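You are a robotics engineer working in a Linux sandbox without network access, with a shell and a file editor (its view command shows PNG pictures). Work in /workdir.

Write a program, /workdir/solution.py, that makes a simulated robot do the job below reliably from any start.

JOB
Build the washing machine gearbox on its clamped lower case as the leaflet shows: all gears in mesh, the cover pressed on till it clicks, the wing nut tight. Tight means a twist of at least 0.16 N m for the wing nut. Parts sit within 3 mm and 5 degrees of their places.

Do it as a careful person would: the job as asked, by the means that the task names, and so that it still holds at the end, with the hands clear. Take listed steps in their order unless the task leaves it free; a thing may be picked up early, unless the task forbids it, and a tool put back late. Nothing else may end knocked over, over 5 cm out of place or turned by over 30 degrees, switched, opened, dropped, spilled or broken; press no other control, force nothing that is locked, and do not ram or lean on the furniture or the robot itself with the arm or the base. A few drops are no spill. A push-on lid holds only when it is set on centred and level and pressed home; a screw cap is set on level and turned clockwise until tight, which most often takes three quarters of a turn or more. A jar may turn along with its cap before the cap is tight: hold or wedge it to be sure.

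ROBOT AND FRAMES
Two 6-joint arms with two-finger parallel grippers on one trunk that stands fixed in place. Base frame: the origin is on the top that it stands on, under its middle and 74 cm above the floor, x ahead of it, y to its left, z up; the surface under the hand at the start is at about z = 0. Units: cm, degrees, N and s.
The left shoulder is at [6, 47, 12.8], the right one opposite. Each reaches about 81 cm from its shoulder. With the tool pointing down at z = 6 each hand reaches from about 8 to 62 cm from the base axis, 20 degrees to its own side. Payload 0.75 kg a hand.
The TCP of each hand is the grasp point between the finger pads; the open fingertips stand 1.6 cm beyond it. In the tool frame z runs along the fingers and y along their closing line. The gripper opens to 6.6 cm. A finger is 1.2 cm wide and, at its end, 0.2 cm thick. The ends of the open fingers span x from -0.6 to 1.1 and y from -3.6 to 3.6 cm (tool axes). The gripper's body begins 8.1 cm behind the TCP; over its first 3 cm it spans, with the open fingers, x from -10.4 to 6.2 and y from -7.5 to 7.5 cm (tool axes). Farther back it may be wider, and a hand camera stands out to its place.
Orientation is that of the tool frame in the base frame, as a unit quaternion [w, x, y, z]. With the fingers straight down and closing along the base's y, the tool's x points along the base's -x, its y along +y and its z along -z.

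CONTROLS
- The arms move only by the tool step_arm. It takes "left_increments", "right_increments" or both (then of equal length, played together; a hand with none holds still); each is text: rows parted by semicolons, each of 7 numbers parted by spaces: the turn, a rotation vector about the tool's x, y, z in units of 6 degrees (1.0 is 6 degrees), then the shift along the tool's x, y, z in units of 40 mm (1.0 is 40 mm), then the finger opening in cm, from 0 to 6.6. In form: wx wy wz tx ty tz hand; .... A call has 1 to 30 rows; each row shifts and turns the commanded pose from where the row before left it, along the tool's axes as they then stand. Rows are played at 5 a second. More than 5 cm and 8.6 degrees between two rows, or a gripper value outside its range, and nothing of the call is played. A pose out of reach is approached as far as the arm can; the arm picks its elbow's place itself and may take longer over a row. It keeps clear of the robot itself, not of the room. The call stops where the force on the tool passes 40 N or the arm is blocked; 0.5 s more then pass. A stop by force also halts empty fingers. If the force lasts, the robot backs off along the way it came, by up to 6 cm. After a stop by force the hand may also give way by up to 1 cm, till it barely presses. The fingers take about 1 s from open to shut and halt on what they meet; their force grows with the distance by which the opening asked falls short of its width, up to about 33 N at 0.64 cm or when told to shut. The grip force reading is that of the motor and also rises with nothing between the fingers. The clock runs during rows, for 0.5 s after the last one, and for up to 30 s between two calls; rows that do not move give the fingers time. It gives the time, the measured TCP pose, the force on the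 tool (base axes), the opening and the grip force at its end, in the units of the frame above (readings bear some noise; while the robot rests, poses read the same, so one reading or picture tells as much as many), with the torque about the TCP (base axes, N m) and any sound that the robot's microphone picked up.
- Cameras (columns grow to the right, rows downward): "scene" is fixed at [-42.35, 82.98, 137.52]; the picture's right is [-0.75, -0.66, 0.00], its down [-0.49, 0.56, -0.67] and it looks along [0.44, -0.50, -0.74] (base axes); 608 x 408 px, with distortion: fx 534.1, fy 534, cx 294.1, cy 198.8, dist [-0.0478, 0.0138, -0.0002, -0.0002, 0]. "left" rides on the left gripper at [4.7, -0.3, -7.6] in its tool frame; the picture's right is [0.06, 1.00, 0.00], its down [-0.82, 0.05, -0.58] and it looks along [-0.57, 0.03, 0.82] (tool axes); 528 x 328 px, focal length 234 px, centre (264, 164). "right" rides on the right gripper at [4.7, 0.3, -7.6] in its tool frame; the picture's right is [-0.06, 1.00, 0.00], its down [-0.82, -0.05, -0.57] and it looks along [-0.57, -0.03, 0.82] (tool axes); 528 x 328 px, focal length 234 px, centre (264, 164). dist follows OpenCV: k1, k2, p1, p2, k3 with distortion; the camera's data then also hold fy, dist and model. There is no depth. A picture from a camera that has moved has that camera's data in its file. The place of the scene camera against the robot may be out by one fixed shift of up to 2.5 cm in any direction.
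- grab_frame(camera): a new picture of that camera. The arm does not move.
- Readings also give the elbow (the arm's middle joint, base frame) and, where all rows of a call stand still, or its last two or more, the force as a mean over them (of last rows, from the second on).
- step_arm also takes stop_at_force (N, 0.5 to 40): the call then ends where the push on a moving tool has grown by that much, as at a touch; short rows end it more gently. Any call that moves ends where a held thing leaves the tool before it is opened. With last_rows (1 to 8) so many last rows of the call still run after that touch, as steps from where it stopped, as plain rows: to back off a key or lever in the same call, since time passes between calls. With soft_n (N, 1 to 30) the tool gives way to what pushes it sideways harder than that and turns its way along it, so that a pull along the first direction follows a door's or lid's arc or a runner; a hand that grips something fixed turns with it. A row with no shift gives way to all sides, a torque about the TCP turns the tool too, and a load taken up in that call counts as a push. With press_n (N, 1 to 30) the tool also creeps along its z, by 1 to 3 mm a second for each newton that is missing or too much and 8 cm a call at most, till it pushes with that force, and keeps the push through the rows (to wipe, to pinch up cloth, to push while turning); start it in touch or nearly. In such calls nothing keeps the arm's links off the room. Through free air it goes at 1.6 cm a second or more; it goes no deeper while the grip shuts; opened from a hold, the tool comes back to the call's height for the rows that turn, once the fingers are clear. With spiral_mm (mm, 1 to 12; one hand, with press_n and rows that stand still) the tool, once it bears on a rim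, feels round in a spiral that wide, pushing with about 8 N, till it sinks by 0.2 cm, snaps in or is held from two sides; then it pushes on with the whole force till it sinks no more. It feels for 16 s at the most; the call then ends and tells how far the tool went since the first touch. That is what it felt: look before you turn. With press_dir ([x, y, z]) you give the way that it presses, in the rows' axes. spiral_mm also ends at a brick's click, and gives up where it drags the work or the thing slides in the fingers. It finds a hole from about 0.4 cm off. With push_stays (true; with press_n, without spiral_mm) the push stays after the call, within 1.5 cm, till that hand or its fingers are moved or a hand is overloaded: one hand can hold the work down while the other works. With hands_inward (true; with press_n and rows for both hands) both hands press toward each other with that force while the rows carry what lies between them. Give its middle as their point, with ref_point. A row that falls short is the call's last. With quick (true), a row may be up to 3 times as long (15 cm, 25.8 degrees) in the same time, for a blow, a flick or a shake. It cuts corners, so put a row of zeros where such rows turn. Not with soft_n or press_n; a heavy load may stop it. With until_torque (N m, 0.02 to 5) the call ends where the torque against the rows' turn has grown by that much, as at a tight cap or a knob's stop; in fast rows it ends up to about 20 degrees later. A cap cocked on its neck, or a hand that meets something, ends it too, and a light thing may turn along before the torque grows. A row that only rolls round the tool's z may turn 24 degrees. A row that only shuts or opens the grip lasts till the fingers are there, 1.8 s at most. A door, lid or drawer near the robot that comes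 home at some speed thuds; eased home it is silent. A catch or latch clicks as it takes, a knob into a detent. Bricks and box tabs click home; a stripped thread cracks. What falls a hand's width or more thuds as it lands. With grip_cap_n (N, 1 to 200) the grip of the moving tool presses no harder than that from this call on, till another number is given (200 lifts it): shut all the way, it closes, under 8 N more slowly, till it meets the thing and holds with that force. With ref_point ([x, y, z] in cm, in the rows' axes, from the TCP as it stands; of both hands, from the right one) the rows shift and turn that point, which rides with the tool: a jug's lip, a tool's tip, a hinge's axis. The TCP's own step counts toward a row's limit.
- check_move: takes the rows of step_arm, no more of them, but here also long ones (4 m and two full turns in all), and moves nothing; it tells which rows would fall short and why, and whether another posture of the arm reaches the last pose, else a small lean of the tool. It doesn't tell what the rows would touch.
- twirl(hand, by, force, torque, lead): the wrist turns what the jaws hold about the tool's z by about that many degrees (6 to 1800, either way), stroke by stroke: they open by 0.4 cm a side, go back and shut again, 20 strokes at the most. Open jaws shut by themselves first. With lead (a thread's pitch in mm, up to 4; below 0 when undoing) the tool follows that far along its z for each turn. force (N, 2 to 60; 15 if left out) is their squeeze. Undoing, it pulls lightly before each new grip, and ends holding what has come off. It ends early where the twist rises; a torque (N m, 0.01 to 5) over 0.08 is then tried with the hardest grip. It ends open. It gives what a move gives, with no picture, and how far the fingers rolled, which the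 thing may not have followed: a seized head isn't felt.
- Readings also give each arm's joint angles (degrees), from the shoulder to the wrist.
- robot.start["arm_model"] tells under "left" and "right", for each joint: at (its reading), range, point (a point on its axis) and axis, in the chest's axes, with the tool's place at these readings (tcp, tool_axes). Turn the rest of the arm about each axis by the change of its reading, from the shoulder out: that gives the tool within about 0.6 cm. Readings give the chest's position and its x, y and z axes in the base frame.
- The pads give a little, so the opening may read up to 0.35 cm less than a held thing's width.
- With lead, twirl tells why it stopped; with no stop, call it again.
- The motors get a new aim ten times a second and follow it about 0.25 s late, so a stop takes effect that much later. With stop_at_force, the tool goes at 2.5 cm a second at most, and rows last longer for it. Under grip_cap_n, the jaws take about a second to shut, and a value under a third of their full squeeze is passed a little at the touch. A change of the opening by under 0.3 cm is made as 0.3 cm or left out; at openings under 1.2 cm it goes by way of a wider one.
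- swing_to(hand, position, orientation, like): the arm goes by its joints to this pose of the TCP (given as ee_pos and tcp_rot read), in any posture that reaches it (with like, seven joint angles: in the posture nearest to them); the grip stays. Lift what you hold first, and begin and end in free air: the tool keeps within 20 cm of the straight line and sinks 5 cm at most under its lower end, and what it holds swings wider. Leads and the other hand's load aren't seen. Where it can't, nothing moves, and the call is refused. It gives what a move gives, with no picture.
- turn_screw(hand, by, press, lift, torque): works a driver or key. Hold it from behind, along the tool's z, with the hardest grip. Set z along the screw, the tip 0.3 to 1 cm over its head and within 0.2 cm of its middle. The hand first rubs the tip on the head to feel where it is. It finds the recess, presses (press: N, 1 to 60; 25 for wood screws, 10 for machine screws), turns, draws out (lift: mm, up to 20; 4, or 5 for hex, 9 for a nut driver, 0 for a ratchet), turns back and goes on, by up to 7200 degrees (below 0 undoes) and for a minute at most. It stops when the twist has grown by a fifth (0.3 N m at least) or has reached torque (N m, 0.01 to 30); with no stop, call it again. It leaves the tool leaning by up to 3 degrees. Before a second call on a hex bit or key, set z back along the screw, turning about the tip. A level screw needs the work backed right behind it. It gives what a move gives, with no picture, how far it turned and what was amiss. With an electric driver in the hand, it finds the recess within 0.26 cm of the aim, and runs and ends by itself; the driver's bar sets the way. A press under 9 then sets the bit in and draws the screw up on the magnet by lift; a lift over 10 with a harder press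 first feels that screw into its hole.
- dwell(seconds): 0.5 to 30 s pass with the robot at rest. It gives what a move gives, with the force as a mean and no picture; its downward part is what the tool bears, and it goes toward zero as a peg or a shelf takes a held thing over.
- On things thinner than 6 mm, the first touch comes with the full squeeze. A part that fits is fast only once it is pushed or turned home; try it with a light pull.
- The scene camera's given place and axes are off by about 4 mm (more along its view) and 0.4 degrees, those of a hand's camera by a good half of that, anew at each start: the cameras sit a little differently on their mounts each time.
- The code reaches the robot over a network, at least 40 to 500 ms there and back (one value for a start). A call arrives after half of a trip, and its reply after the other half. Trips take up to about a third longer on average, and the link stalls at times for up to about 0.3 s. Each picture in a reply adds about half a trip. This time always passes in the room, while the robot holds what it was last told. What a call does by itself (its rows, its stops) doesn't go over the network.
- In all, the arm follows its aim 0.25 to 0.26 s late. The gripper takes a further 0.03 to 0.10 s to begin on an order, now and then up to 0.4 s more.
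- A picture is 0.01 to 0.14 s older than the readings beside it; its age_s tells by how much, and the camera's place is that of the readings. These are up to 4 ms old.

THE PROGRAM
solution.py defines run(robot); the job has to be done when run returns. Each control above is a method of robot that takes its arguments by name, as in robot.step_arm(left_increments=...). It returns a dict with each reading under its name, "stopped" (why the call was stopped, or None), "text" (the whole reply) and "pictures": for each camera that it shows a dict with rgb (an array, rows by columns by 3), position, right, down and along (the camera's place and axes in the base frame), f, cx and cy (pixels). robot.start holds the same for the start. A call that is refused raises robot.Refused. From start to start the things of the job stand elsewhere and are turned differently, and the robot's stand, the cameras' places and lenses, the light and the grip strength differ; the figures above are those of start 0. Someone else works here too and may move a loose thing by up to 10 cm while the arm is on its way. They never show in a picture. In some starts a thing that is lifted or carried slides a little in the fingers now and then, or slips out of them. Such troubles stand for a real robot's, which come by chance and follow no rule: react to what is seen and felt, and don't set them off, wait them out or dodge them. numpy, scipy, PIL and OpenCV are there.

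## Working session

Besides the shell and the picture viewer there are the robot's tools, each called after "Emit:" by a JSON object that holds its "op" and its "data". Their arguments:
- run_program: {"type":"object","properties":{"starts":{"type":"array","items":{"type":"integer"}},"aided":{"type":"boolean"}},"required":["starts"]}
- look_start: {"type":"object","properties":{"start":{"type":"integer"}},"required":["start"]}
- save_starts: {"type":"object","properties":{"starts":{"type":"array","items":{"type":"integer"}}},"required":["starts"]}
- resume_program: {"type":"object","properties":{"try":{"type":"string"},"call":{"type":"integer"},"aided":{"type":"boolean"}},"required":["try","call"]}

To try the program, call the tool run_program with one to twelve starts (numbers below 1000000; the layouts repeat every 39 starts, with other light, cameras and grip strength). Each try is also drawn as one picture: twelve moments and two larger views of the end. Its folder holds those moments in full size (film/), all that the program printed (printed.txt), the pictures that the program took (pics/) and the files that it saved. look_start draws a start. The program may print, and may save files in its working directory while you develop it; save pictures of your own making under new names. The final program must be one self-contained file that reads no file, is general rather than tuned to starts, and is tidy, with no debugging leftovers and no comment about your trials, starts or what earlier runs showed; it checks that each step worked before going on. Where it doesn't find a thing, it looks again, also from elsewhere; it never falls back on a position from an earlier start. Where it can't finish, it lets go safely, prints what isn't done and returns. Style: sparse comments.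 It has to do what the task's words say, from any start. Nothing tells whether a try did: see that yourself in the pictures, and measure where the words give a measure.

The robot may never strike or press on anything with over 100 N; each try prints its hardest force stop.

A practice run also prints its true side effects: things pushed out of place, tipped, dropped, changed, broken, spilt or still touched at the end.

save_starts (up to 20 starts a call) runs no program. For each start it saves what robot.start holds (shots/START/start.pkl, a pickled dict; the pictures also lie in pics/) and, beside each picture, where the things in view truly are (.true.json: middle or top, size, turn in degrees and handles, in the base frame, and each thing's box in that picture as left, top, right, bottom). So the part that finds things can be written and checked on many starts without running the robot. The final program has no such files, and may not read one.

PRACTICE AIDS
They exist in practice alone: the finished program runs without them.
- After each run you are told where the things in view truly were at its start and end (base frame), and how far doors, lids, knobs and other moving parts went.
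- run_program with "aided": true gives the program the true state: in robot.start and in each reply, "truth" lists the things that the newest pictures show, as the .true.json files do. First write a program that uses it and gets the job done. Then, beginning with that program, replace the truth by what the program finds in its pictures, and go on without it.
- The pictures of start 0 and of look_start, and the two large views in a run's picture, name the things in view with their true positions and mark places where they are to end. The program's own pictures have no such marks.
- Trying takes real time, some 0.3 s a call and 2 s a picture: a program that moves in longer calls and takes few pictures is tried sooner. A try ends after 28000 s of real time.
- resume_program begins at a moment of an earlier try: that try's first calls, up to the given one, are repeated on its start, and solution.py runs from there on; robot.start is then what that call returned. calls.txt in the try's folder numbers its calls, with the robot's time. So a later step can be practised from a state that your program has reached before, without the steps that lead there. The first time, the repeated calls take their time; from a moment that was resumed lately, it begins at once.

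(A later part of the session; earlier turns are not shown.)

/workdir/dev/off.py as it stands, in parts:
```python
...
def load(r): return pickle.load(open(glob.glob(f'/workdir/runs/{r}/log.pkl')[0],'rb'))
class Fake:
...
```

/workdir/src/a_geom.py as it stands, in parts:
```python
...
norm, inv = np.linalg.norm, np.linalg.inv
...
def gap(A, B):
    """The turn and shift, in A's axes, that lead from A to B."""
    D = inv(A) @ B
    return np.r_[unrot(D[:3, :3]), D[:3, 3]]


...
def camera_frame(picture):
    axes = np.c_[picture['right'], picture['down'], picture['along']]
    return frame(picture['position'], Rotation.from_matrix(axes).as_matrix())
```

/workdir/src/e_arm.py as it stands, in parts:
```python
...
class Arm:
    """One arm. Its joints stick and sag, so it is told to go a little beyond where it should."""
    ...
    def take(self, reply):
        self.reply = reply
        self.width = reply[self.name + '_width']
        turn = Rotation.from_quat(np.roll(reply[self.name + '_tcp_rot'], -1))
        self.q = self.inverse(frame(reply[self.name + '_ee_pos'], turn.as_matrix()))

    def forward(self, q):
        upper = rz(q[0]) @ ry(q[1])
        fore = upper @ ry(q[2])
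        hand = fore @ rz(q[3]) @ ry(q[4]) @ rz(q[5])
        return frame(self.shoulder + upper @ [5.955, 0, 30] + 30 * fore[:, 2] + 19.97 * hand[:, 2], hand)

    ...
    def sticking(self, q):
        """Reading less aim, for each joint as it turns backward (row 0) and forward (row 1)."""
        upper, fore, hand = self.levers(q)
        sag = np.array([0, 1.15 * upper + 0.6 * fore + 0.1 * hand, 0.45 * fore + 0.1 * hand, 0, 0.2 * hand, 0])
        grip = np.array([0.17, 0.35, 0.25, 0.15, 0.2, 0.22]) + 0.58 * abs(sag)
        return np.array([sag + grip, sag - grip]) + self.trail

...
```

```bash
cd /workdir && cat src/e_arm.py src/f_bench.py; cat dev/dbg.py dev/off.py dev/e7.py tmp/h2.py
```

```text
# ---------------------------------------------------------------- the arms

class Trouble(Exception):
    """A step did not work."""


class Arm:
    """One arm. Its joints stick and sag, so it is told to go a little beyond where it should."""

    LOW = np.array([-170, -100, 4, -165, 12, -166])
    HIGH = np.array([170, 68, 172, 165, 122, 166])
    STIFF = np.array([75, 460, 400, 135, 65, 18])  # N cm a degree
    # Spread of what the readings miss: joint zeros, the camera's mount, bending, the bench's height.
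    SPREAD = np.array([1.5, 1.5, 2, 2.5, 2.5, 3, 0.25, 0.25, 0.25, 0.25, 0.25, 0.25,
                       0.6, 0.6, 0.6, 0.4, 0.1])

    def __init__(self, robot, name):
        self.robot, self.name = robot, name
        self.inward = 1 if name == 'right' else -1
        self.shoulder = np.array([6, -47 * self.inward, 12.8])
        self.error = np.zeros(len(self.SPREAD))
        self.trail = np.zeros((2, 6))
        self.opening = 6.6
        self.take(robot.start)
        self.aim = None
        self.nominal_mount = inv(self.forward(self.q)) @ camera_frame(robot.start['pictures'][name])

    def take(self, reply):
        self.reply = reply
        self.width = reply[self.name + '_width']
        turn = Rotation.from_quat(np.roll(reply[self.name + '_tcp_rot'], -1))
        self.q = self.inverse(frame(reply[self.name + '_ee_pos'], turn.as_matrix()))

    def forward(self, q):
        upper = rz(q[0]) @ ry(q[1])
        fore = upper @ ry(q[2])
        hand = fore @ rz(q[3]) @ ry(q[4]) @ rz(q[5])
        return frame(self.shoulder + upper @ [5.955, 0, 30] + 30 * fore[:, 2] + 19.97 * hand[:, 2], hand)

    def inverse(self, T):
        wrist = T[:3, 3] - 19.97 * T[:3, 2] - self.shoulder
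        waist, d, upper = bearing(wrist), norm(wrist), 30.585
        lift = bearing([wrist[2], norm(wrist[:2])]) - acos((upper ** 2 + d * d - 900) / (2 * upper * d))
        elbow = acos((d * d - upper ** 2 - 900) / (60 * upper))
        M = (rz(waist) @ ry(lift + elbow)).T @ T[:3, :3]
        return np.array([waist, lift - 11.227, elbow + 11.227,
                         bearing(M[:, 2]), acos(M[2, 2]), bearing(M[2] * [-1, 1, 1])])

    @staticmethod
    def levers(q):
        """How far the upper arm, the forearm and the hand point outward."""
        hand = ry(q[1] + q[2]) @ rz(q[3]) @ ry(q[4])
        return np.sin(np.radians(q[1] + 11.2)), np.sin(np.radians(q[1] + q[2])), hand[0, 2]

    def offsets(self, q, error):
        upper, fore, hand = self.levers(q)
        return error[:6] + [0, error[12] * upper + error[13] * fore, error[14] * fore, 0, error[15] * hand, 0]

    def tool(self, q=None, error=None):
        """Where the tool truly is at these readings."""
        q = self.q if q is None else q
        error = self.error if error is None else error
        return raised(self.forward(q + self.offsets(q, error)), error[16])

    def mount(self, error=None):
        return nudge(frame(), (self.error if error is None else error)[6:12]) @ self.nominal_mount

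    def joints(self, T):
        q = self.inverse(raised(T, -self.error[16]))
        return q - self.offsets(q - self.error[:6], self.error)

    def allows(self, q, spare=0.0):
        return q[2] > 24 + 2 * spare and np.all((q > self.LOW + spare) & (q < self.HIGH - spare))

    def sticking(self, q):
        """Reading less aim, for each joint as it turns backward (row 0) and forward (row 1)."""
        upper, fore, hand = self.levers(q)
        sag = np.array([0, 1.15 * upper + 0.6 * fore + 0.1 * hand, 0.45 * fore + 0.1 * hand, 0, 0.2 * hand, 0])
        grip = np.array([0.17, 0.35, 0.25, 0.15, 0.2, 0.22]) + 0.58 * abs(sag)
        return np.array([sag + grip, sag - grip]) + self.trail

    def give(self, q, force):
        """How far the joints give under a force at the fingertips."""
        tip = apply(self.forward(q), TIP)
        J = np.array([apply(self.forward(q + 0.01 * e), TIP) - tip for e in np.eye(6)]) / np.radians(0.01)
        return J @ force / self.STIFF

    def attitude(self, T):
        R = rz(-bearing(T[:3, 3] - self.shoulder)) @ T[:3, :3] @ DOWN
        return Rotation.from_matrix(R).as_euler('YXZ', degrees=True)

    def pose(self, azimuth, radius, z, attitude=(0, 0, 0)):
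        R = rz(azimuth) @ Rotation.from_euler('YXZ', attitude, degrees=True).as_matrix() @ DOWN
        return frame(self.shoulder * [1, 1, 0] + radius * heading(azimuth) + z * UP, R)

    def line(self, A, B, step):
        """Poses along a straight line, bent outward where it would come near the arm's base."""
        a, b = A[:3, 3] - self.shoulder, B[:3, 3] - self.shoulder
        ea, eb = self.attitude(A), self.attitude(B)
        turn = norm(eb - ea + [0, 0, bearing(b) - bearing(a)])
        n = int(np.ceil(max(norm(b - a) / step, turn / min(7, 5 * step), 0.01)))
        least = min(norm(a[:2]), norm(b[:2]), 32)
        poses = []
        for t in np.arange(1, n + 1) / n:
            p = a + t * (b - a)
            poses.append(self.pose(bearing(p), max(norm(p[:2]), least), p[2] + self.shoulder[2], ea + t * (eb - ea)))
        return poses

    def call(self, control, **options):
        self.take(getattr(self.robot, control)(**options))
        note('call', arm=self.name, control=control, options=options, reply=self.reply, q=self.q, aim=self.aim) #dbg
        if self.reply['stopped'] or 'out of reach' in self.reply['text']:
            print('STOP', self.name, self.reply['stopped'], extra_text(self.reply)) #dbg
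            self.aim = None
            raise Trouble('the %s arm stopped: %s' % (self.name, self.reply['stopped'] or 'out of reach'))

    def send(self, rows, **options):
        for i in range(0, len(rows), 30):
            text = '; '.join(' '.join('%.5f' % v for v in (*row[:3] / 6, *row[3:] / 4, self.opening))
                             for row in rows[i:i + 30])
            self.call('step_arm', **{self.name + '_increments': text}, **options)

    def anchor(self):
        """Rows count from the robot's last aim; where that is unknown, set it to the present pose."""
        if self.aim is None:
            aim = self.forward(self.q - self.sticking(self.q).mean(0))
            try:
                self.call('swing_to', hand=self.name, position=aim[:3, 3].tolist(),
                          orientation=np.roll(Rotation.from_matrix(aim[:3, :3]).as_quat(), 1).tolist())
            except self.robot.Refused:
                aim = self.forward(self.q)
            self.aim = aim

    def follow(self, poses, push=0.0, **options):
        """Go through these true poses, with a downward push in N at each."""
        self.anchor()
        path = [self.joints(T) for T in poses]
        if not all(self.allows(q, -3) for q in path):
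            raise Trouble('a pose is beyond the %s arm' % self.name)
        rows, q, run = [], self.q, np.zeros(6)
        for goal, force in zip(path, np.broadcast_to(push, len(path))):
            back, ahead = self.sticking(goal)
            way = np.clip((goal - q) / 0.08, -1, 1)
            aim = goal - (back + ahead) / 2 + way * (back - ahead) / 2
            moved = np.clip(q, aim + ahead, aim + back) - q
            q, run = q + moved, moved + run * (run * moved > 0)
            T = self.forward(aim + self.give(goal, -force * UP) if force else aim)
            d = gap(self.aim, T)
            n = int(np.ceil(max(norm(d[:3]) / 8.4, norm(d[3:]) / 4.9, 0.01)))
            rows += [np.r_[d[:3], rot(-d[:3] * k / n) @ d[3:]] / n for k in range(n)]
            self.aim = T
        self.send(rows + [np.zeros(6)], **options)
        note('follow', arm=self.name, goal=goal, q=self.q, aim=aim, run=run, push=push, last=moved, trail=self.trail.copy()) #dbg
        return run, self.q - q

    def move(self, *goals, step=3.0, free=True, **options):
        """Straight lines through the goals. In free air, learn how far the joints trail."""
        poses = [self.tool()]
        for goal in goals:
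            leg = self.line(poses[-1], goal, step)
            poses += leg + [goal] * int(norm(gap(poses[-1], goal)[3:]) > 3)
        run, miss = self.follow(poses[1:], **options)
        if free:
            for j in np.flatnonzero(abs(run) > 0.5):
                self.trail[int(run[j] > 0), j] += 0.5 * np.clip(miss[j], -0.5, 0.5)

    def miss(self, goal, point=TIP):
        return apply(self.tool(), point) - apply(goal, point)

    def settle(self, goal, point=TIP, within=0.06):
        for _ in range(4):
            miss = self.miss(goal, point)
            if norm(miss[:2]) < within and abs(miss[2]) < 2 * within:
                break
            self.move(goal)

    def jaws(self, opening, wait=1):
        self.opening = opening
        self.send([np.zeros(6)] * (1 + wait))


# ---------------------------------------------------------------- what stands where

class Thing:
    def __init__(self, kind, bench, slots):
        self.kind, self.bench, self.slots = kind, bench, slots
        self.evidence = 0.0

    @property
    def pose(self):
        x, y, yaw = self.bench.state[self.slots]
        return upright([x, y, 0], yaw)

    def distance(self, p):
        return norm(self.pose[:2, 3] - p[:2])


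class Bench:
    """A Kalman filter over the arms' errors and the places of the things on the bench."""

    UNMODELLED = np.diag([0.25, 0.25, 0.12, 0.035, 0.035, 0.06]) ** 2

    def __init__(self, arms):
        n = len(Arm.SPREAD)
        self.slots = {arm: n * k + np.arange(n) for k, arm in enumerate(arms)}
        self.state = np.zeros(n * len(arms))
        self.covariance = np.diag(np.tile(Arm.SPREAD, len(arms)) ** 2)
        self.things = []

    def add(self, kind, T, spread=3.0):
        thing = Thing(kind, self, len(self.state) + np.arange(3))
        self.state = np.r_[self.state, T[:2, 3], yaw_of(T)]
        self.covariance = np.pad(self.covariance, (0, 3))
        self.covariance[thing.slots, thing.slots] = spread ** 2, spread ** 2, 100
        self.things.append(thing)
        return thing

    def loosen(self, thing, shift, turn):
        self.covariance[thing.slots, thing.slots] += shift ** 2, shift ** 2, turn ** 2

    def jacobian(self, view, T, thing=None):
        """How a thing at T would seem displaced in this view, for each entry of the state."""
        arm, J = view.arm, np.zeros((6, len(self.state)))
        for slot, e in zip(self.slots[arm], arm.error + 1e-3 * np.eye(len(arm.error))):
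            J[:, slot] = gap(T, view.camera @ inv(arm.tool(view.q, e) @ arm.mount(e)) @ T) / 1e-3
        if thing:
            J[3:, thing.slots[:2]], J[2, thing.slots[2]] = T[:2, :3].T, 1
        return J

    def doubt(self, view, T, thing=None):
        J = self.jacobian(view, T, thing)
        return 2 * J @ self.covariance @ J.T + 4 * self.UNMODELLED

    def correct(self, view, J, surprise, noise):
        gain = self.covariance @ J.T @ inv(J @ self.covariance @ J.T + noise)
        self.state = self.state + gain @ surprise
        self.covariance = self.covariance - gain @ J @ self.covariance
        self.covariance = (self.covariance + self.covariance.T) / 2
        slots = self.slots[view.arm]
        self.covariance[slots[:6], slots[:6]] += 0.015 ** 2
        for arm, slots in self.slots.items():
            arm.error = self.state[slots]
        view.place()

    def update(self, view, thing, fit):
        """Take in a sighting. The fit's pose is brought in line with the corrected camera."""
        seen = inv(view.camera) @ fit.pose
        period = thing.kind.period
        self.state[thing.slots[2]] += period * np.round(yaw_of(inv(thing.pose) @ fit.pose) / period)
        if period == 1:
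            self.loosen(thing, 0, 10)
        J, surprise = self.jacobian(view, thing.pose, thing), gap(thing.pose, fit.pose)
        sight = inv(fit.pose) @ np.r_[view.eye, 1]
        blur = np.r_[0, 0, 0, sight[:3]] * 0.25 * norm(sight[:3]) / (view.f * min(thing.kind.radius, 5))
        noise = inv(fit.information / 2 + 1e-3 * np.eye(6)) + self.UNMODELLED + np.outer(blur, blur)

        def misfit():
            return surprise @ np.linalg.solve(J @ self.covariance @ J.T + noise, surprise)

        note('update', kind=thing.kind.name, surprise=surprise, misfit=misfit()) #dbg
        if misfit() > 25 and thing.kind is not CASE:
            self.loosen(thing, 3, 30)
        self.correct(view, J, surprise, noise * max(1, misfit() / 12))
        thing.evidence += fit.score ** 2
        fit.pose = view.camera @ seen

    def sight_fingers(self, view):
        """The fingertips in the picture tell how the camera sits on its mount."""
        body, loose = [(view.fingers, frame())], np.diag([0.2, 0.2, 0.2, 0.4, 0.4, 0.4]) ** 2
        starts = [view.tool @ frame([0, 0, z]) for z in np.arange(-0.6, 0.7, 0.2)]
        fit = view.fit(body, view.search(body, starts, 30, False)[0], view.tool, loose, screened=False)
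        note('fit', kind='fingers', fit=fit.__dict__.copy(), rel=gap(fit.pose, view.tool)) #dbg
        if fit.score > 0.55:
            J = np.eye(len(self.state))[self.slots[view.arm][6:12]]
            noise = inv(fit.information + inv(loose)) + np.diag([0.3, 0.3, 0.2, 0.04, 0.03, 0.05]) ** 2
            self.correct(view, J, gap(fit.pose, view.tool), noise)

    def check(self, view, kind, T, doubt):
        fit = view.match(kind, T, doubt)
        off = gap(T, fit.pose @ frame(R=rz(-yaw_of(inv(T) @ fit.pose))))
        stands = np.all(abs(off[[0, 1, 5]]) < 3 * np.sqrt(np.diag(doubt))[[0, 1, 5]] + [1, 1, 0.1])
        colour = view.coloured(kind, fit.pose)
        note('fit', kind=kind.name, fit=fit.__dict__.copy(), colour=colour, stands=stands, T=T, doubt=doubt) #dbg
        return fit if stands and fit.score > kind.least and colour > 0.3 else None

    def locate(self, view, thing):
        doubt = self.doubt(view, thing.pose, thing) + np.diag([0, 0, 0, 0.3, 0.3, 0]) ** 2
        fit = self.check(view, thing.kind, thing.pose, doubt)
        if fit:
            self.update(view, thing, fit)
        return fit

    def scan(self, view, kinds):
        """Find things of these kinds anywhere in the view, and enter them."""
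        found = []
        for kind, place in view.candidates(kinds):
            T = frame(place)
            slack = np.diag([0, 0, 0, 1, 1, 0]) * (0.3 + 0.08 * kind.radius) ** 2
            fit = self.check(view, kind, T, self.doubt(view, T) + slack)
            if fit:
                found.append((kind, fit, inv(view.camera) @ fit.pose))
        entered = []
        for kind, fit, seen in sorted(found, key=lambda f: -f[1].score - (f[0].radius > 3)):
            fit.pose = view.camera @ seen
            p = fit.pose[:3, 3]
            if any(t.distance(p) < 0.6 * (t.kind.radius + kind.radius) for t in entered):
                continue
            known = [t for t in self.things if t.kind is kind and t not in entered
                     and t.distance(p) < 1.7 + 2 * np.sqrt(np.diag(self.doubt(view, t.pose, t))[3:5].sum())]
            thing = min(known, key=lambda t: t.distance(p)) if known else self.add(kind, fit.pose)
            self.update(view, thing, fit)
            entered.append(thing)
        return entered


import pickle, traceback, time
LOG = []
np.set_printoptions(precision=2, suppress=True, linewidth=200)
def note(tag, **k):
    if 'reply' in k: k['reply'] = {a: b for a, b in k['reply'].items() if a not in ('pictures', 'truth')}
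    LOG.append(dict(tag=tag, **k))
def extra_text(r):
    return [l for l in r['text'].split('\n') if not l.startswith(('t:', 'left_', 'right_', 'chest', 'left joints', 'right joints'))]
class Spy:
    def __init__(s, robot): s.robot = robot; s.start = robot.start; s.Refused = robot.Refused; s.n = 0; s.t = 0
    def __getattr__(s, name):
        f = getattr(s.robot, name)
        def g(**k):
            r = f(**k); s.n += 1; s.t = r.get('t', s.t)
            if name == 'grab_frame': note('pic', n=s.n, cam=k['camera'], pic=r['pictures'][k['camera']], truth=r.get('truth'))
            elif extra_text(r) and not r['stopped']: print('   [%d t=%s]' % (s.n, s.t), extra_text(r))
            return r
        return g
_run = run
def run(robot):
    global SPY
    SPY = Spy(robot)
    note('start', start={k: v for k, v in robot.start.items()})
    t0 = time.time()
    try: _run(SPY)
    except Exception: print(traceback.format_exc())
    finally:
        print('wall %.0f cpu %.0f pics %d' % (time.time() - t0, time.process_time(), sum(e['tag'] == 'pic' for e in LOG)))
        pickle.dump(LOG, open('log.pkl', 'wb'))
"""offline helpers"""
import sys,glob,pickle,time
sys.path.insert(0,'/workdir/dev')
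from plot import plot,grid
for f in sorted(glob.glob('/workdir/src/*.py')): exec(compile(open(f).read(),f,'exec'))
np.set_printoptions(precision=2,suppress=True,linewidth=200)
LOG=[]
def note(tag,**k): LOG.append(dict(tag=tag,**k))
def load(r): return pickle.load(open(glob.glob(f'/workdir/runs/{r}/log.pkl')[0],'rb'))
class Fake:
    def __init__(s,L): s.start=L[0]['start']
def draw(rgb,fit,size=300,label='',whole=False):
    if 'drawn' not in fit: return np.zeros((size,size,3),np.uint8)
    uv,w=fit['drawn']; lo=np.clip(uv.min(0)-10,0,[500,300]).astype(int); hi=np.clip(uv.max(0)+11,lo+10,[528,328]).astype(int)
    if whole: lo,hi=np.array([0,0]),np.array([528,328])
    sc=size/max(hi-lo)
    im=(255*(rgb[lo[1]:hi[1],lo[0]:hi[0],::-1]/255.)**.7).astype(np.uint8); im=cv2.resize(im,None,fx=sc,fy=sc,interpolation=cv2.INTER_CUBIC)
    for p,ww in zip(uv,w): cv2.circle(im,tuple(np.round((p-lo+.5)*sc-.5).astype(int).tolist()),int(sc>2.5),(255,0,0) if ww>.5 else (0,0,255),-1)
    im=im[::-1,::-1].copy(); cv2.putText(im,label,(2,13),0,.45,(255,255,255),1); return im


def run(robot):
    L, R = Arm(robot, 'left'), Arm(robot, 'right')
    L.move(L.pose(-10, 36, 24))
    for A in (R, L):
        for az, r, lean in ((60, 40, -15), (80, 28, -28), (32, 38, -15), (5, 28, -28)):
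            T = A.pose(az * A.inward, r, 22, (-lean, 0, 0))
            A.move(T)
            robot.grab_frame(camera=A.name)
        A.move(A.pose(10 * A.inward, 36, 24))
import sys; sys.path.insert(0,'dev')
from off import *
rows=[]
for s in map(int,sys.argv[1:]):
    L=load(f'010_start{s}'); rb=Fake(L); arms={n:Arm(rb,n) for n in('right','left')}; B=Bench(list(arms.values()))
    truth={(t['name'],*t['centre']):t for e in L if e['tag']=='pic' for t in e['truth']}.values()
    t0=time.time()
    for e in L:
        if e['tag']=='call': arms[e['arm']].take(e['reply'])
        if e['tag']=='pic':
            A=arms[e['cam']]; v=View(e['pic'],A); n=len(LOG)
            if not hasattr(A,'bench'): A.bench=v.bench_colour()
            B.sight_fingers(v); B.scan(v,KINDS)
            for l in LOG[n:]:
                if l['tag']=='fit' and l['kind']!='fingers':
                    d=min([norm(l['fit']['pose'][:2,3]-t['centre'][:2]) for t in truth if l['kind'] in t['name']]+[99])
                    rows.append((l['kind'],d<3,round(l['fit']['score'],2),round(l['colour'],2),l['stands']))
                if l['tag']=='update' and l['misfit']>20: print('   misfit',l['kind'],l['surprise'],round(l['misfit']))
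    print(s,'time %.1f'%(time.time()-t0),'fing',[round(l['fit']['score'],2).item() for l in LOG if l.get('kind')=='fingers'][-8:])
    for A in arms.values(): print('  ',A.error,A.bench)
    for t in B.things:
        c=[x for x in truth if t.kind.name in x['name']]; x=min(c,key=lambda x:t.distance(np.array(x['centre']))) if c else dict(centre=[0,0],yaw=0)
        print('  %s %s %.0f e%.1f;'%(t.kind.name[:8],t.pose[:2,3]-x['centre'][:2],wrap(yaw_of(t.pose)-x['yaw'],t.kind.period),t.evidence),end='')
    print()
for k in KINDS:
    for ok in (True,False): print(k.name,ok,' '.join('%d/%d%s'%(100*r[2],10*r[3],'' if r[4] else '!') for r in sorted([r for r in rows if r[0]==k.name and r[1]==ok],key=lambda r:-r[2])[:None if ok or k is CASE else 14]))
```

View /workdir/start0/pics/000_scene.png

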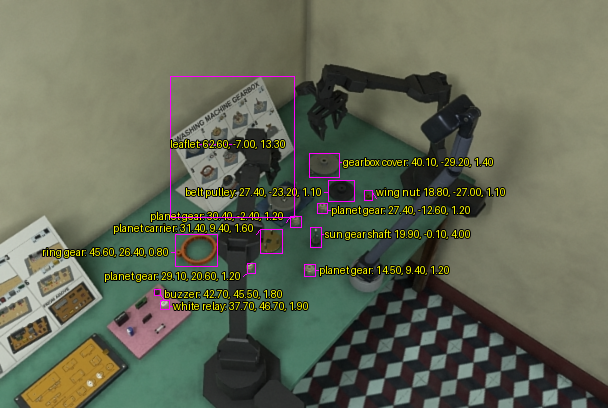

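```bash
cd /workdir && ls shots/0 shots/0/pics 2>/dev/null; python3 -c "
import json,glob
for f in sorted(glob.glob('shots/0/**/*scene.true.json',recursive=True)):
    d=json.load(open(f))
    for t in (d if isinstance(d,list) else d.get('things',d)): print(t)
"; ls runs/010_start2 runs/010_start2/*/ | head -60
```

```text
shots/0:
pics
start.pkl

shots/0/pics:
000_left.json
000_left.png
000_left.true.json
000_right.json
000_right.png
000_right.true.json
000_scene.json
000_scene.png
000_scene.true.json
{'name': 'planet carrier', 'centre': [31.4, 9.4, 1.6], 'size': [8.4, 8.4, 3.1], 'yaw': -66.0, 'tilt': 0, 'foot_top_z': [0.0, 3.1], 'box': [260, 229, 282, 253]}
{'name': 'planet gear', 'centre': [29.1, 20.6, 1.2], 'size': [3.4, 3.4, 2.4], 'yaw': -68.0, 'tilt': 0, 'foot_top_z': [0.0, 2.4], 'box': [247, 263, 255, 273]}
{'name': 'planet gear', 'centre': [30.4, -2.4, 1.2], 'size': [3.4, 3.4, 2.4], 'yaw': -14.0, 'tilt': 0, 'foot_top_z': [0.0, 2.4], 'box': [290, 216, 301, 227]}
{'name': 'planet gear', 'centre': [14.5, 9.4, 1.2], 'size': [3.4, 3.4, 2.4], 'yaw': 40.0, 'tilt': 0, 'foot_top_z': [0.0, 2.4], 'box': [304, 264, 315, 276]}
{'name': 'planet gear', 'centre': [27.4, -12.6, 1.2], 'size': [3.4, 3.4, 2.4], 'yaw': 21.0, 'tilt': 0, 'foot_top_z': [0.0, 2.4], 'box': [317, 203, 327, 213]}
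{'name': 'sun gear shaft', 'centre': [19.9, -0.1, 4.0], 'size': [3.4, 3.4, 8.0], 'yaw': -171.0, 'tilt': 0, 'foot_top_z': [0.0, 8.0], 'box': [310, 227, 321, 247]}
{'name': 'ring gear', 'centre': [45.6, 26.4, 0.8], 'size': [14.4, 10.8, 1.6], 'yaw': 55.0, 'tilt': 0, 'foot_top_z': [0.0, 1.6], 'box': [175, 234, 217, 266]}
{'name': 'belt pulley', 'centre': [27.4, -23.2, 1.1], 'size': [9.0, 8.6, 2.2], 'yaw': -93.0, 'tilt': 0, 'foot_top_z': [0.0, 2.2], 'box': [328, 180, 354, 201]}
{'name': 'gearbox cover', 'centre': [40.1, -29.2, 1.4], 'size': [14.4, 11.0, 2.7], 'yaw': -98.0, 'tilt': 0, 'foot_top_z': [0.0, 2.7], 'box': [309, 153, 339, 177]}
{'name': 'wing nut', 'centre': [18.8, -27.0, 1.1], 'size': [4.2, 1.7, 2.2], 'yaw': -15.0, 'tilt': 0, 'foot_top_z': [0.0, 2.2], 'box': [364, 190, 372, 200]}
{'name': 'leaflet', 'centre': [62.6, -7.0, 13.3], 'size': [42.0, 19.3, 26.5], 'yaw': -88.0, 'tilt': 0, 'foot_top_z': [0.0, 26.5], 'box': [170, 76, 294, 217]}
{'name': 'buzzer', 'centre': [42.7, 45.5, 1.8], 'size': [1.6, 1.6, 2.0], 'yaw': -90.0, 'tilt': 0, 'foot_top_z': [0.8, 2.8], 'box': [154, 289, 160, 295]}
{'name': 'white relay', 'centre': [37.7, 46.7, 1.9], 'size': [1.9, 1.6, 2.2], 'yaw': -90.0, 'tilt': 0, 'foot_top_z': [0.8, 3.0], 'box': [160, 300, 169, 309]}
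runs/010_start2:
calls.txt
film
film.png
log.pkl
pics
printed.txt
solution.py

runs/010_start2/film/:
00_0s.png
01_8s.png
02_8s.png
03_14s.png
04_14s.png
05_20s.png
06_20s.png
07_27s.png
08_27s.png
09_34s.png
10_34s.png
11_37s.png

runs/010_start2/pics/:
000_left.json
000_left.png
000_right.json
000_right.png
000_scene.json
000_scene.png
006_right.json
006_right.png
008_right.json
008_right.png
011_right.json
011_right.png
013_right.json
013_right.png
017_left.json
017_left.png
020_left.json
020_left.png
022_left.json
022_left.png
025_left.json
025_left.png
```

```bash
cd /workdir && cat dev/mont.py dev/plot.py | head -70; python3 - <<'E'
import cv2,glob,numpy as np
fs=sorted(glob.glob('runs/010_start2/pics/0*_*.png'))[3:]
ims=[cv2.imread(f)[::-1,::-1] for f in fs[:4]]
cv2.imwrite('tmp/a.png',np.vstack([np.hstack(ims[:2]),np.hstack(ims[2:])]))
E
```

```text
import sys, cv2, numpy as np
# usage: mont.py out cols scale rot files...
out, cols, sc, rot = sys.argv[1], int(sys.argv[2]), float(sys.argv[3]), int(sys.argv[4])
ims=[]
for f in sys.argv[5:]:
    im=cv2.imread(f)
    if rot: im=im[::-1,::-1]
    im=cv2.resize(im,None,fx=sc,fy=sc,interpolation=cv2.INTER_CUBIC if sc>1 else cv2.INTER_AREA)
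    cv2.putText(im,f.split('/')[-1][:-4],(3,14),0,0.5,(0,255,255),1)
    ims.append(im)
H=max(i.shape[0] for i in ims); W=max(i.shape[1] for i in ims)
ims=[cv2.copyMakeBorder(i,0,H-i.shape[0],0,W-i.shape[1],0) for i in ims]
while len(ims)%cols: ims.append(np.zeros_like(ims[0]))
cv2.imwrite(out,np.vstack([np.hstack(ims[i:i+cols]) for i in range(0,len(ims),cols)]))
import cv2, numpy as np
COL=[(255,0,0),(0,0,255),(0,150,0),(200,0,200),(0,160,200),(0,0,0),(150,150,0)]
def plot(series, W=900, H=220, title='', lines=True):
    im=np.full((H,W,3),255,np.uint8)
    series=[(np.arange(len(s)),np.asarray(s,float)) if not isinstance(s,tuple) else (np.asarray(s[0],float),np.asarray(s[1],float)) for s in series]
    x0=min(s[0].min() for s in series); x1=max(s[0].max() for s in series)+1e-9
    y0=min(np.nanmin(s[1]) for s in series); y1=max(np.nanmax(s[1]) for s in series)+1e-9
    X=lambda x:50+(x-x0)/(x1-x0)*(W-60); Y=lambda y:H-15-(y-y0)/(y1-y0)*(H-30)
    def ticks(a,b):
        st=10**np.floor(np.log10((b-a)/3)); st*= 5 if (b-a)/st>20 else 2 if (b-a)/st>8 else 1
        return np.arange(np.ceil(a/st),np.floor(b/st)+1)*st
    for y in ticks(y0,y1):
        cv2.line(im,(50,int(Y(y))),(W,int(Y(y))),(220,220,220) if abs(y)>1e-9 else (120,120,120)); cv2.putText(im,'%.4g'%y,(0,int(Y(y))+4),0,0.38,(0,0,0))
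    for x in ticks(x0,x1):
        cv2.line(im,(int(X(x)),0),(int(X(x)),H-15),(230,230,230)); cv2.putText(im,'%.4g'%x,(int(X(x))-8,H-3),0,0.38,(0,0,0))
    for (x,y),c in zip(series,COL*3):
        ok=np.isfinite(y); P=np.c_[X(x[ok]),Y(y[ok])].round().astype(np.int32)
        if lines: cv2.polylines(im,[P],False,c,1,cv2.LINE_AA)
        for p in P: cv2.circle(im,tuple(map(int,p)),1 if lines else 2,c,-1)
    cv2.putText(im,title,(55,12),0,0.45,(0,0,0))
    return im
def grid(ims,cols,out='/workdir/tmp/a.png'):
    H=max(i.shape[0] for i in ims); W=max(i.shape[1] for i in ims)
    ims=[cv2.copyMakeBorder(i,0,H-i.shape[0],0,W-i.shape[1],0) for i in ims]
    while len(ims)%cols: ims.append(np.zeros_like(ims[0]))
    cv2.imwrite(out,np.vstack([np.hstack(ims[i:i+cols]) for i in range(0,len(ims),cols)]))
```

View /workdir/tmp/a.png

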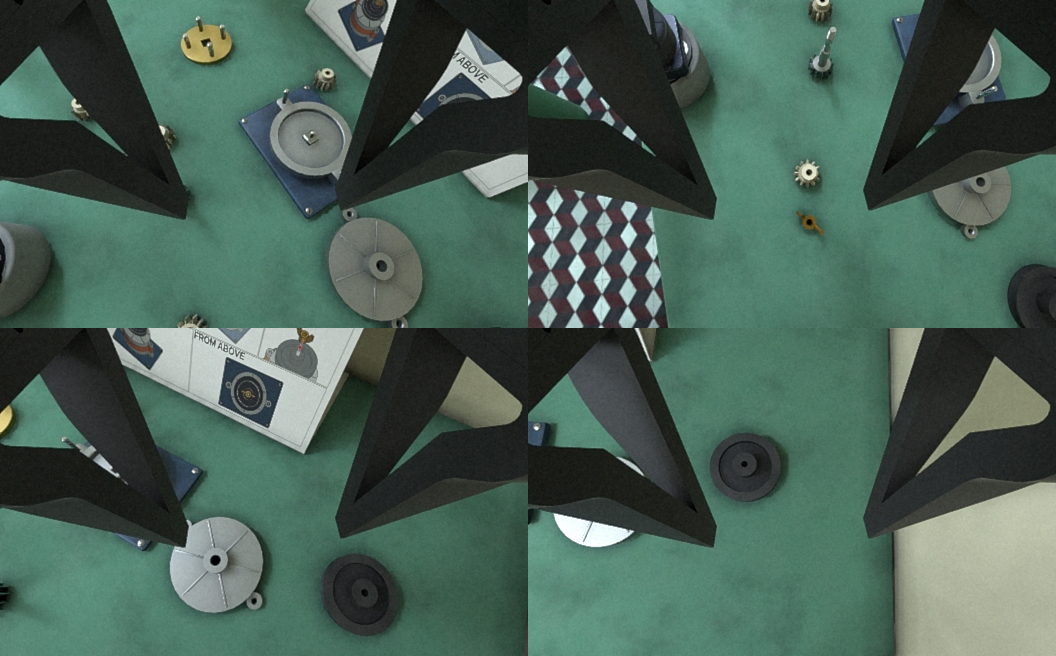

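```bash
cd /workdir && cat > tmp/h3.py <<'E'
import sys; sys.path.insert(0,'dev')
from off import *
np.set_printoptions(precision=3)
L=load('010_start2'); rb=Fake(L); arms={n:Arm(rb,n) for n in('right','left')}
print([ (j['at'],j['range']) for j in L[0]['start']['arm_model']['right']['joints']] if 'joints' in L[0]['start']['arm_model']['right'] else L[0]['start']['arm_model']['right'])
for e in L:
    if e['tag']=='call': arms[e['arm']].take(e['reply'])
    if e['tag']=='follow': print('   follow miss',e['q']-e['goal'], e['run'].round(0))
    if e['tag']=='pic':
        A=arms[e['cam']]; print(gap(A.forward(A.q),camera_frame(e['pic'])@inv(A.nominal_mount)), e['pic']['position'], e['pic']['right'], e['pic']['f'])
E
python3 tmp/h3.py; cat runs/010_start2/calls.txt | cut -c1-150 | head -12
python3 - <<'E'
import sys; sys.path.insert(0,'/workdir/dev')
import cProfile,pstats
sys.argv=['x','2']
import os; os.chdir('/workdir')
import io,contextlib
pr=cProfile.Profile()
with contextlib.redirect_stdout(io.StringIO()):
    pr.enable(); exec(open('tmp/h2.py').read()); pr.disable()
pstats.Stats(pr).sort_stats('cumtime').print_stats(22)
E
```

```text
{'at': [61.98, 33.3, 0.0, 31.51, 0.03, 115.94, 61.89], 'range': [[-175.0, 175.0], [-104.0, 70.0], [0.0, 0.0], [2.0, 178.0], [-175.0, 175.0], [-105.0, 126.0], [-175.0, 175.0]], 'point': [[6.0, -47.0, -4.8], [6.0, -47.0, 0.0], [6.0, -47.0, 0.0], [16.08, -28.07, 21.81], [24.58, -12.09, 30.32], [28.83, -4.1, 34.58], [28.76, -4.22, 24.1]], 'axis': [[0.0, 0.0, 1.0], [-0.8828, 0.4698, 0.0], [0.0, 0.0, 0.0], [-0.8828, 0.4698, 0.0], [0.4251, 0.7989, 0.4256], [-0.8829, 0.4695, 0.0005], [-0.0066, -0.0114, -0.9999]], 'slides': [False, False, False, False, False, False, False], 'tcp': [28.7, -4.33, 14.6], 'tool_axes': [[-1.0, -0.0009, 0.0059], [-0.001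, 0.9999, -0.0114], [-0.0058, -0.0114, -0.9999]]}
   follow miss [-0.182 -0.078 -0.04   0.01   0.004 -0.198] [0. 0. 0. 0. 0. 0.]
   follow miss [ 0.12   0.461 -0.031 -0.077 -0.235  0.199] [0. 0. 0. 0. 0. 0.]
[-0.028  0.169 -0.062  0.018 -0.04  -0.013] [ 24.55 -14.23  30.26] [-0.835  0.55  -0.018] 233.7
   follow miss [ 0.04   1.012 -0.441 -0.02  -0.299 -0.089] [0. 0. 0. 0. 0. 0.]
[ 0.002  0.07   0.005  0.06  -0.055 -0.02 ] [ 10.6  -19.52  30.57] [-0.974  0.223 -0.029] 233.7
   follow miss [ 0.103 -0.656  0.684 -0.019 -0.186  0.13 ] [0. 0. 0. 0. 0. 0.]
[-0.011  0.022 -0.119  0.014 -0.009 -0.026] [ 35.64 -28.08  30.7 ] [-0.481  0.877 -0.017] 233.7
   follow miss [ 0.158  0.728 -0.385  0.067 -0.304 -0.15 ] [0. 0. 0. 0. 0. 0.]
[ 0.069 -0.031  0.008  0.036  0.009 -0.002] [ 33.62 -44.2   30.66] [-0.04   0.999 -0.028] 233.7
   follow miss [-0.235  0.337  0.226  0.163 -0.002 -0.1  ] [0. 0. 0. 0. 0. 0.]
   follow miss [ 0.166 -0.658  0.018  0.018  0.108 -0.082] [0. 0. 0. 0. 0. 0.]
[-0.099 -0.153  0.133 -0.022 -0.022 -0.052] [24.43 14.71 30.95] [0.834 0.552 0.014] 233.7
   follow miss [-0.025  0.576 -0.38  -0.168 -0.263  0.089] [0. 0. 0. 0. 0. 0.]
[-0.233  0.015  0.064 -0.009 -0.019 -0.01 ] [10.47 19.68 30.66] [0.974 0.223 0.026] 233.7
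   follow miss [ 0.03  -0.537  0.47  -0.012 -0.236  0.109] [0. 0. 0. 0. 0. 0.]
[-0.117 -0.058  0.083 -0.032 -0.045 -0.008] [35.71 28.09 30.59] [0.481 0.876 0.014] 233.7
   follow miss [-0.147  0.421 -0.226 -0.002 -0.149 -0.066] [0. 0. 0. 0. 0. 0.]
[-0.009 -0.02   0.115 -0.006 -0.015 -0.03 ] [33.45 44.25 30.72] [0.036 0.999 0.026] 233.7
   follow miss [ 0.284  0.149  0.337 -0.028 -0.144  0.267] [0. 0. 0. 0. 0. 0.]
1 1.0 s swing_to
2 3.5 s step_arm
3 4.7 s swing_to
4 7.7 s step_arm
5 8.1 s grab_frame
6 10.7 s step_arm
7 11.0 s grab_frame
8 14.4 s step_arm
9 14.9 s grab_frame
10 17.7 s step_arm
11 18.0 s grab_frame
12 20.5 s step_arm
         6012619 function calls (5997592 primitive calls) in 39.595 seconds

   Ordered by: cumulative time
   List reduced from 2399 to 22 due to restriction <22>

   ncalls  tottime  percall  cumtime  percall filename:lineno(function)
    390/1    0.005    0.000   39.599   39.599 {built-in method builtins.exec}
        8    0.005    0.001   37.884    4.736 /workdir/src/f_bench.py:114(scan)
      130    0.009    0.000   30.586    0.235 /workdir/src/f_bench.py:99(check)
      130    0.038    0.000   29.349    0.226 /workdir/src/d_view.py:126(match)
      268    0.180    0.001   16.780    0.063 /workdir/src/d_view.py:89(search)
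      395    0.418    0.001   12.708    0.032 /workdir/src/d_view.py:108(fit)
     4160    0.329    0.000   10.380    0.002 /workdir/src/d_view.py:54(outline)
     8502    3.876    0.000    7.879    0.001 /workdir/src/b_shape.py:70(hides)
     4160    0.624    0.000    7.542    0.002 /workdir/src/b_shape.py:95(edges)
     3091    1.512    0.000    7.280    0.002 {built-in method builtins.sum}
  1310556    5.768    0.000    5.768    0.000 /workdir/src/d_view.py:100(<genexpr>)
     3964    2.246    0.001    5.020    0.001 /workdir/src/d_view.py:74(crossings)
      138    0.457    0.003    4.557    0.033 /workdir/src/d_view.py:161(candidates)
    14394    3.216    0.000    3.216    0.000 {method 'reduceat' of 'numpy.ufunc' objects}
   133669    3.131    0.000    3.131    0.000 {method 'reduce' of 'numpy.ufunc' objects}
     4212    0.179    0.000    2.977    0.001 /workdir/src/d_view.py:47(shows)
    66820    0.202    0.000    2.705    0.000 /workdir/src/a_geom.py:16(rot)
      203    0.050    0.000    2.656    0.013 /workdir/src/f_bench.py:42(jacobian)
    45455    2.475    0.000    2.475    0.000 /workdir/src/d_view.py:39(pixels)
    66820    2.420    0.000    2.420    0.000 {Rodrigues}
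      171    0.004    0.000    2.253    0.013 /workdir/src/f_bench.py:51(doubt)
      258    0.371    0.001    1.948    0.008 /workdir/src/d_view.py:157(sample)
```

```bash
cd /workdir && cat > tmp/h4.py <<'E'
import sys; sys.path.insert(0,'dev')
from off import *
np.set_printoptions(precision=2)
# reading - aim against the model, per start and arm
for s in (2,3,8,9,11,15):
    L=load(f'010_start{s}'); rb=Fake(L); arms={n:Arm(rb,n) for n in('right','left')}
    for n,A in arms.items():
        F=[e for e in L if e['tag']=='follow' and e['arm']==n]
        out=[]
        for j in range(6):
            X=[];y=[]
            for e in F:
                b,a=A.sticking(e['goal']); sag=(a+b)[j]/2; g=(b-a)[j]/2
                way=(e['aim'][j]-e['goal'][j]+sag)/g
                X.append((round(way,1),round(e['q'][j]-e['aim'][j]-sag,2),round(g,2)))
            if j in(1,2): out.append(' '.join('%.0f:%.2f/%.2f'%x for x in X))
        print(s,n,' | '.join(out))
E
python3 tmp/h4.py; cat tmp/an.py | head -30; ls tmp/*.py
```

```text
2 right 0:0.46/1.01 0:1.01/0.83 -0:-0.66/0.97 -0:0.73/0.83 0:0.34/0.83 | 0:-0.03/0.50 -0:-0.44/0.48 -0:0.68/0.50 0:-0.39/0.48 0:0.23/0.51
2 left 0:-0.08/0.83 -0:-0.66/1.01 0:0.58/0.83 -0:-0.54/0.97 -0:0.42/0.83 0:0.15/0.83 | 0:-0.04/0.51 -0:0.02/0.50 -0:-0.38/0.48 -0:0.47/0.50 0:-0.23/0.48 0:0.34/0.51
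3 right -0:-0.65/1.01 0:0.54/0.83 -0:-0.43/0.97 -0:0.31/0.83 0:0.32/0.83 | -0:-0.17/0.50 -0:-0.30/0.48 -0:0.13/0.50 0:-0.18/0.48 0:0.11/0.51
3 left 0:0.15/0.83 -0:-0.64/1.01 0:0.64/0.83 -0:-0.34/0.97 -0:-0.01/0.83 0:0.10/0.83 | 0:0.16/0.51 -0:0.25/0.50 -0:-0.55/0.48 -0:0.22/0.50 0:0.12/0.48 0:0.29/0.51
8 right 0:0.56/1.01 0:0.50/0.83 -0:-0.86/0.97 -0:0.11/0.83 0:0.22/0.83 | 0:-0.59/0.50 -0:-0.17/0.48 -0:0.16/0.50 0:-0.03/0.48 0:0.21/0.51
8 left 0:0.40/0.83 -0:-0.65/1.01 0:0.63/0.83 -0:-0.60/0.97 -0:0.25/0.83 0:0.32/0.83 | 0:-0.89/0.51 -0:0.40/0.50 -0:-0.73/0.48 -0:0.11/0.50 0:-0.53/0.48 0:0.17/0.51
9 right -0:-0.68/1.01 0:0.76/0.83 -0:-0.56/0.97 -0:0.46/0.83 0:0.62/0.83 | -0:0.38/0.50 -0:-0.66/0.48 -0:0.31/0.50 0:-0.29/0.48 0:-0.21/0.51
9 left 0:-0.30/0.83 -0:-0.57/1.01 0:0.45/0.83 -0:-0.65/0.97 -0:0.22/0.83 0:0.23/0.83 | 0:0.02/0.51 -0:0.14/0.50 -0:-0.36/0.48 -0:0.28/0.50 0:-0.14/0.48 0:0.09/0.51
11 right -0:0.22/1.01 0:0.63/0.83 -0:-0.33/0.97 -0:0.35/0.83 0:0.56/0.83 | 0:-0.28/0.50 -0:-0.45/0.48 -0:-0.03/0.50 0:-0.35/0.48 0:-0.20/0.51
11 left 0:-0.28/0.83 -0:-0.81/1.01 0:0.48/0.83 -0:-0.75/0.97 -0:0.56/0.83 0:0.80/0.83 | 0:0.06/0.51 -0:0.52/0.50 -0:-0.26/0.48 -0:0.58/0.50 0:-0.47/0.48 0:-0.35/0.51
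15 right -0:-0.23/1.01 0:0.16/0.83 -0:-0.53/0.97 -0:0.28/0.83 0:0.60/0.83 | -0:-0.05/0.50 -0:0.26/0.48 -0:0.55/0.50 0:-0.37/0.48 0:-0.23/0.51
15 left 0:0.65/0.83 -0:-0.75/1.01 0:0.75/0.83 -0:-0.45/0.97 -0:0.27/0.83 0:0.46/0.83 | 0:-0.49/0.51 -0:0.66/0.50 -0:-0.41/0.48 -0:0.40/0.50 0:-0.29/0.48 0:0.04/0.51
import sys; sys.path.insert(0,'dev')
from explib import *
np.set_printoptions(precision=3,suppress=True,linewidth=200)
L=[e for e in pickle.load(open('runs/007_start1/log.pkl','rb')) if 'pic' in e]
for h in ('left','right'):
  A=[]
  for i in range(20):
    s=pickle.load(open(f'shots/{i}/start.pkl','rb')); c=s['pictures'][h]
    p,R=pose(s,h); m=s['arm_model'][h]; R=np.array(m['tool_axes']).T
    A.append(np.r_[R.T@(c['position']-p),R.T@c['right'],R.T@c['down'],R.T@c['along']])
  print(np.mean(A,0).round(4).tolist(),np.std(A,0))
m=np.mean(A,0); C=m[:3]; Rc=m[3:].reshape(3,3).T
pts={'A':{6.6:(334,385),4.5:(379,383),2:(432,380),.8:(457,379)},'B':{6.6:(340,349),4.5:(382,348),2:(433,346),.8:(457,345)},
'D':{6.6:(133,286),4.5:(233,282),2:(345,277)},'E':{4.5:(170,291),2:(310,286),.8:(375,282)},'F':{2:(110,305),.8:(175,301),-.15:(235,298)},'G':{.8:(65,150),-.15:(136,150)},'H':{.8:(76,116),-.15:(143,114)},
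'Gi':{4.5:(71,160),2:(247,155),.8:(328,150)},'far':{6.6:(197,0),4.5:(272,0),2:(355,0),.8:(401,0)},'T':{4.5:(92,302),2:(207,294),.8:(246,296)},'I':{.8:(-14,0),-.15:(63,0)},'slot':{6.6:(304,322),4.5:(354,318),2:(414,316)}}
for k,v in pts.items():
    M=np.zeros((3,3));b=np.zeros(3)
    for w,(u,vv) in v.items():
        d=Rc@[(528-u/1.8-264)/233.7,(328-vv/1.8-164)/233.7,1]; d/=np.linalg.norm(d)
        Pm=np.eye(3)-np.outer(d,d); M+=Pm; b+=Pm@(C-[0,w/2,0])
    print(k,np.linalg.solve(M,b))
tmp/an.py
tmp/g1.py
tmp/g2.py
tmp/g3.py
tmp/g4.py
tmp/g5.py
tmp/g6.py
tmp/g7.py
tmp/g8.py
tmp/g9.py
tmp/h1.py
tmp/h2.py
tmp/h3.py
tmp/h4.py
tmp/lay.py
```

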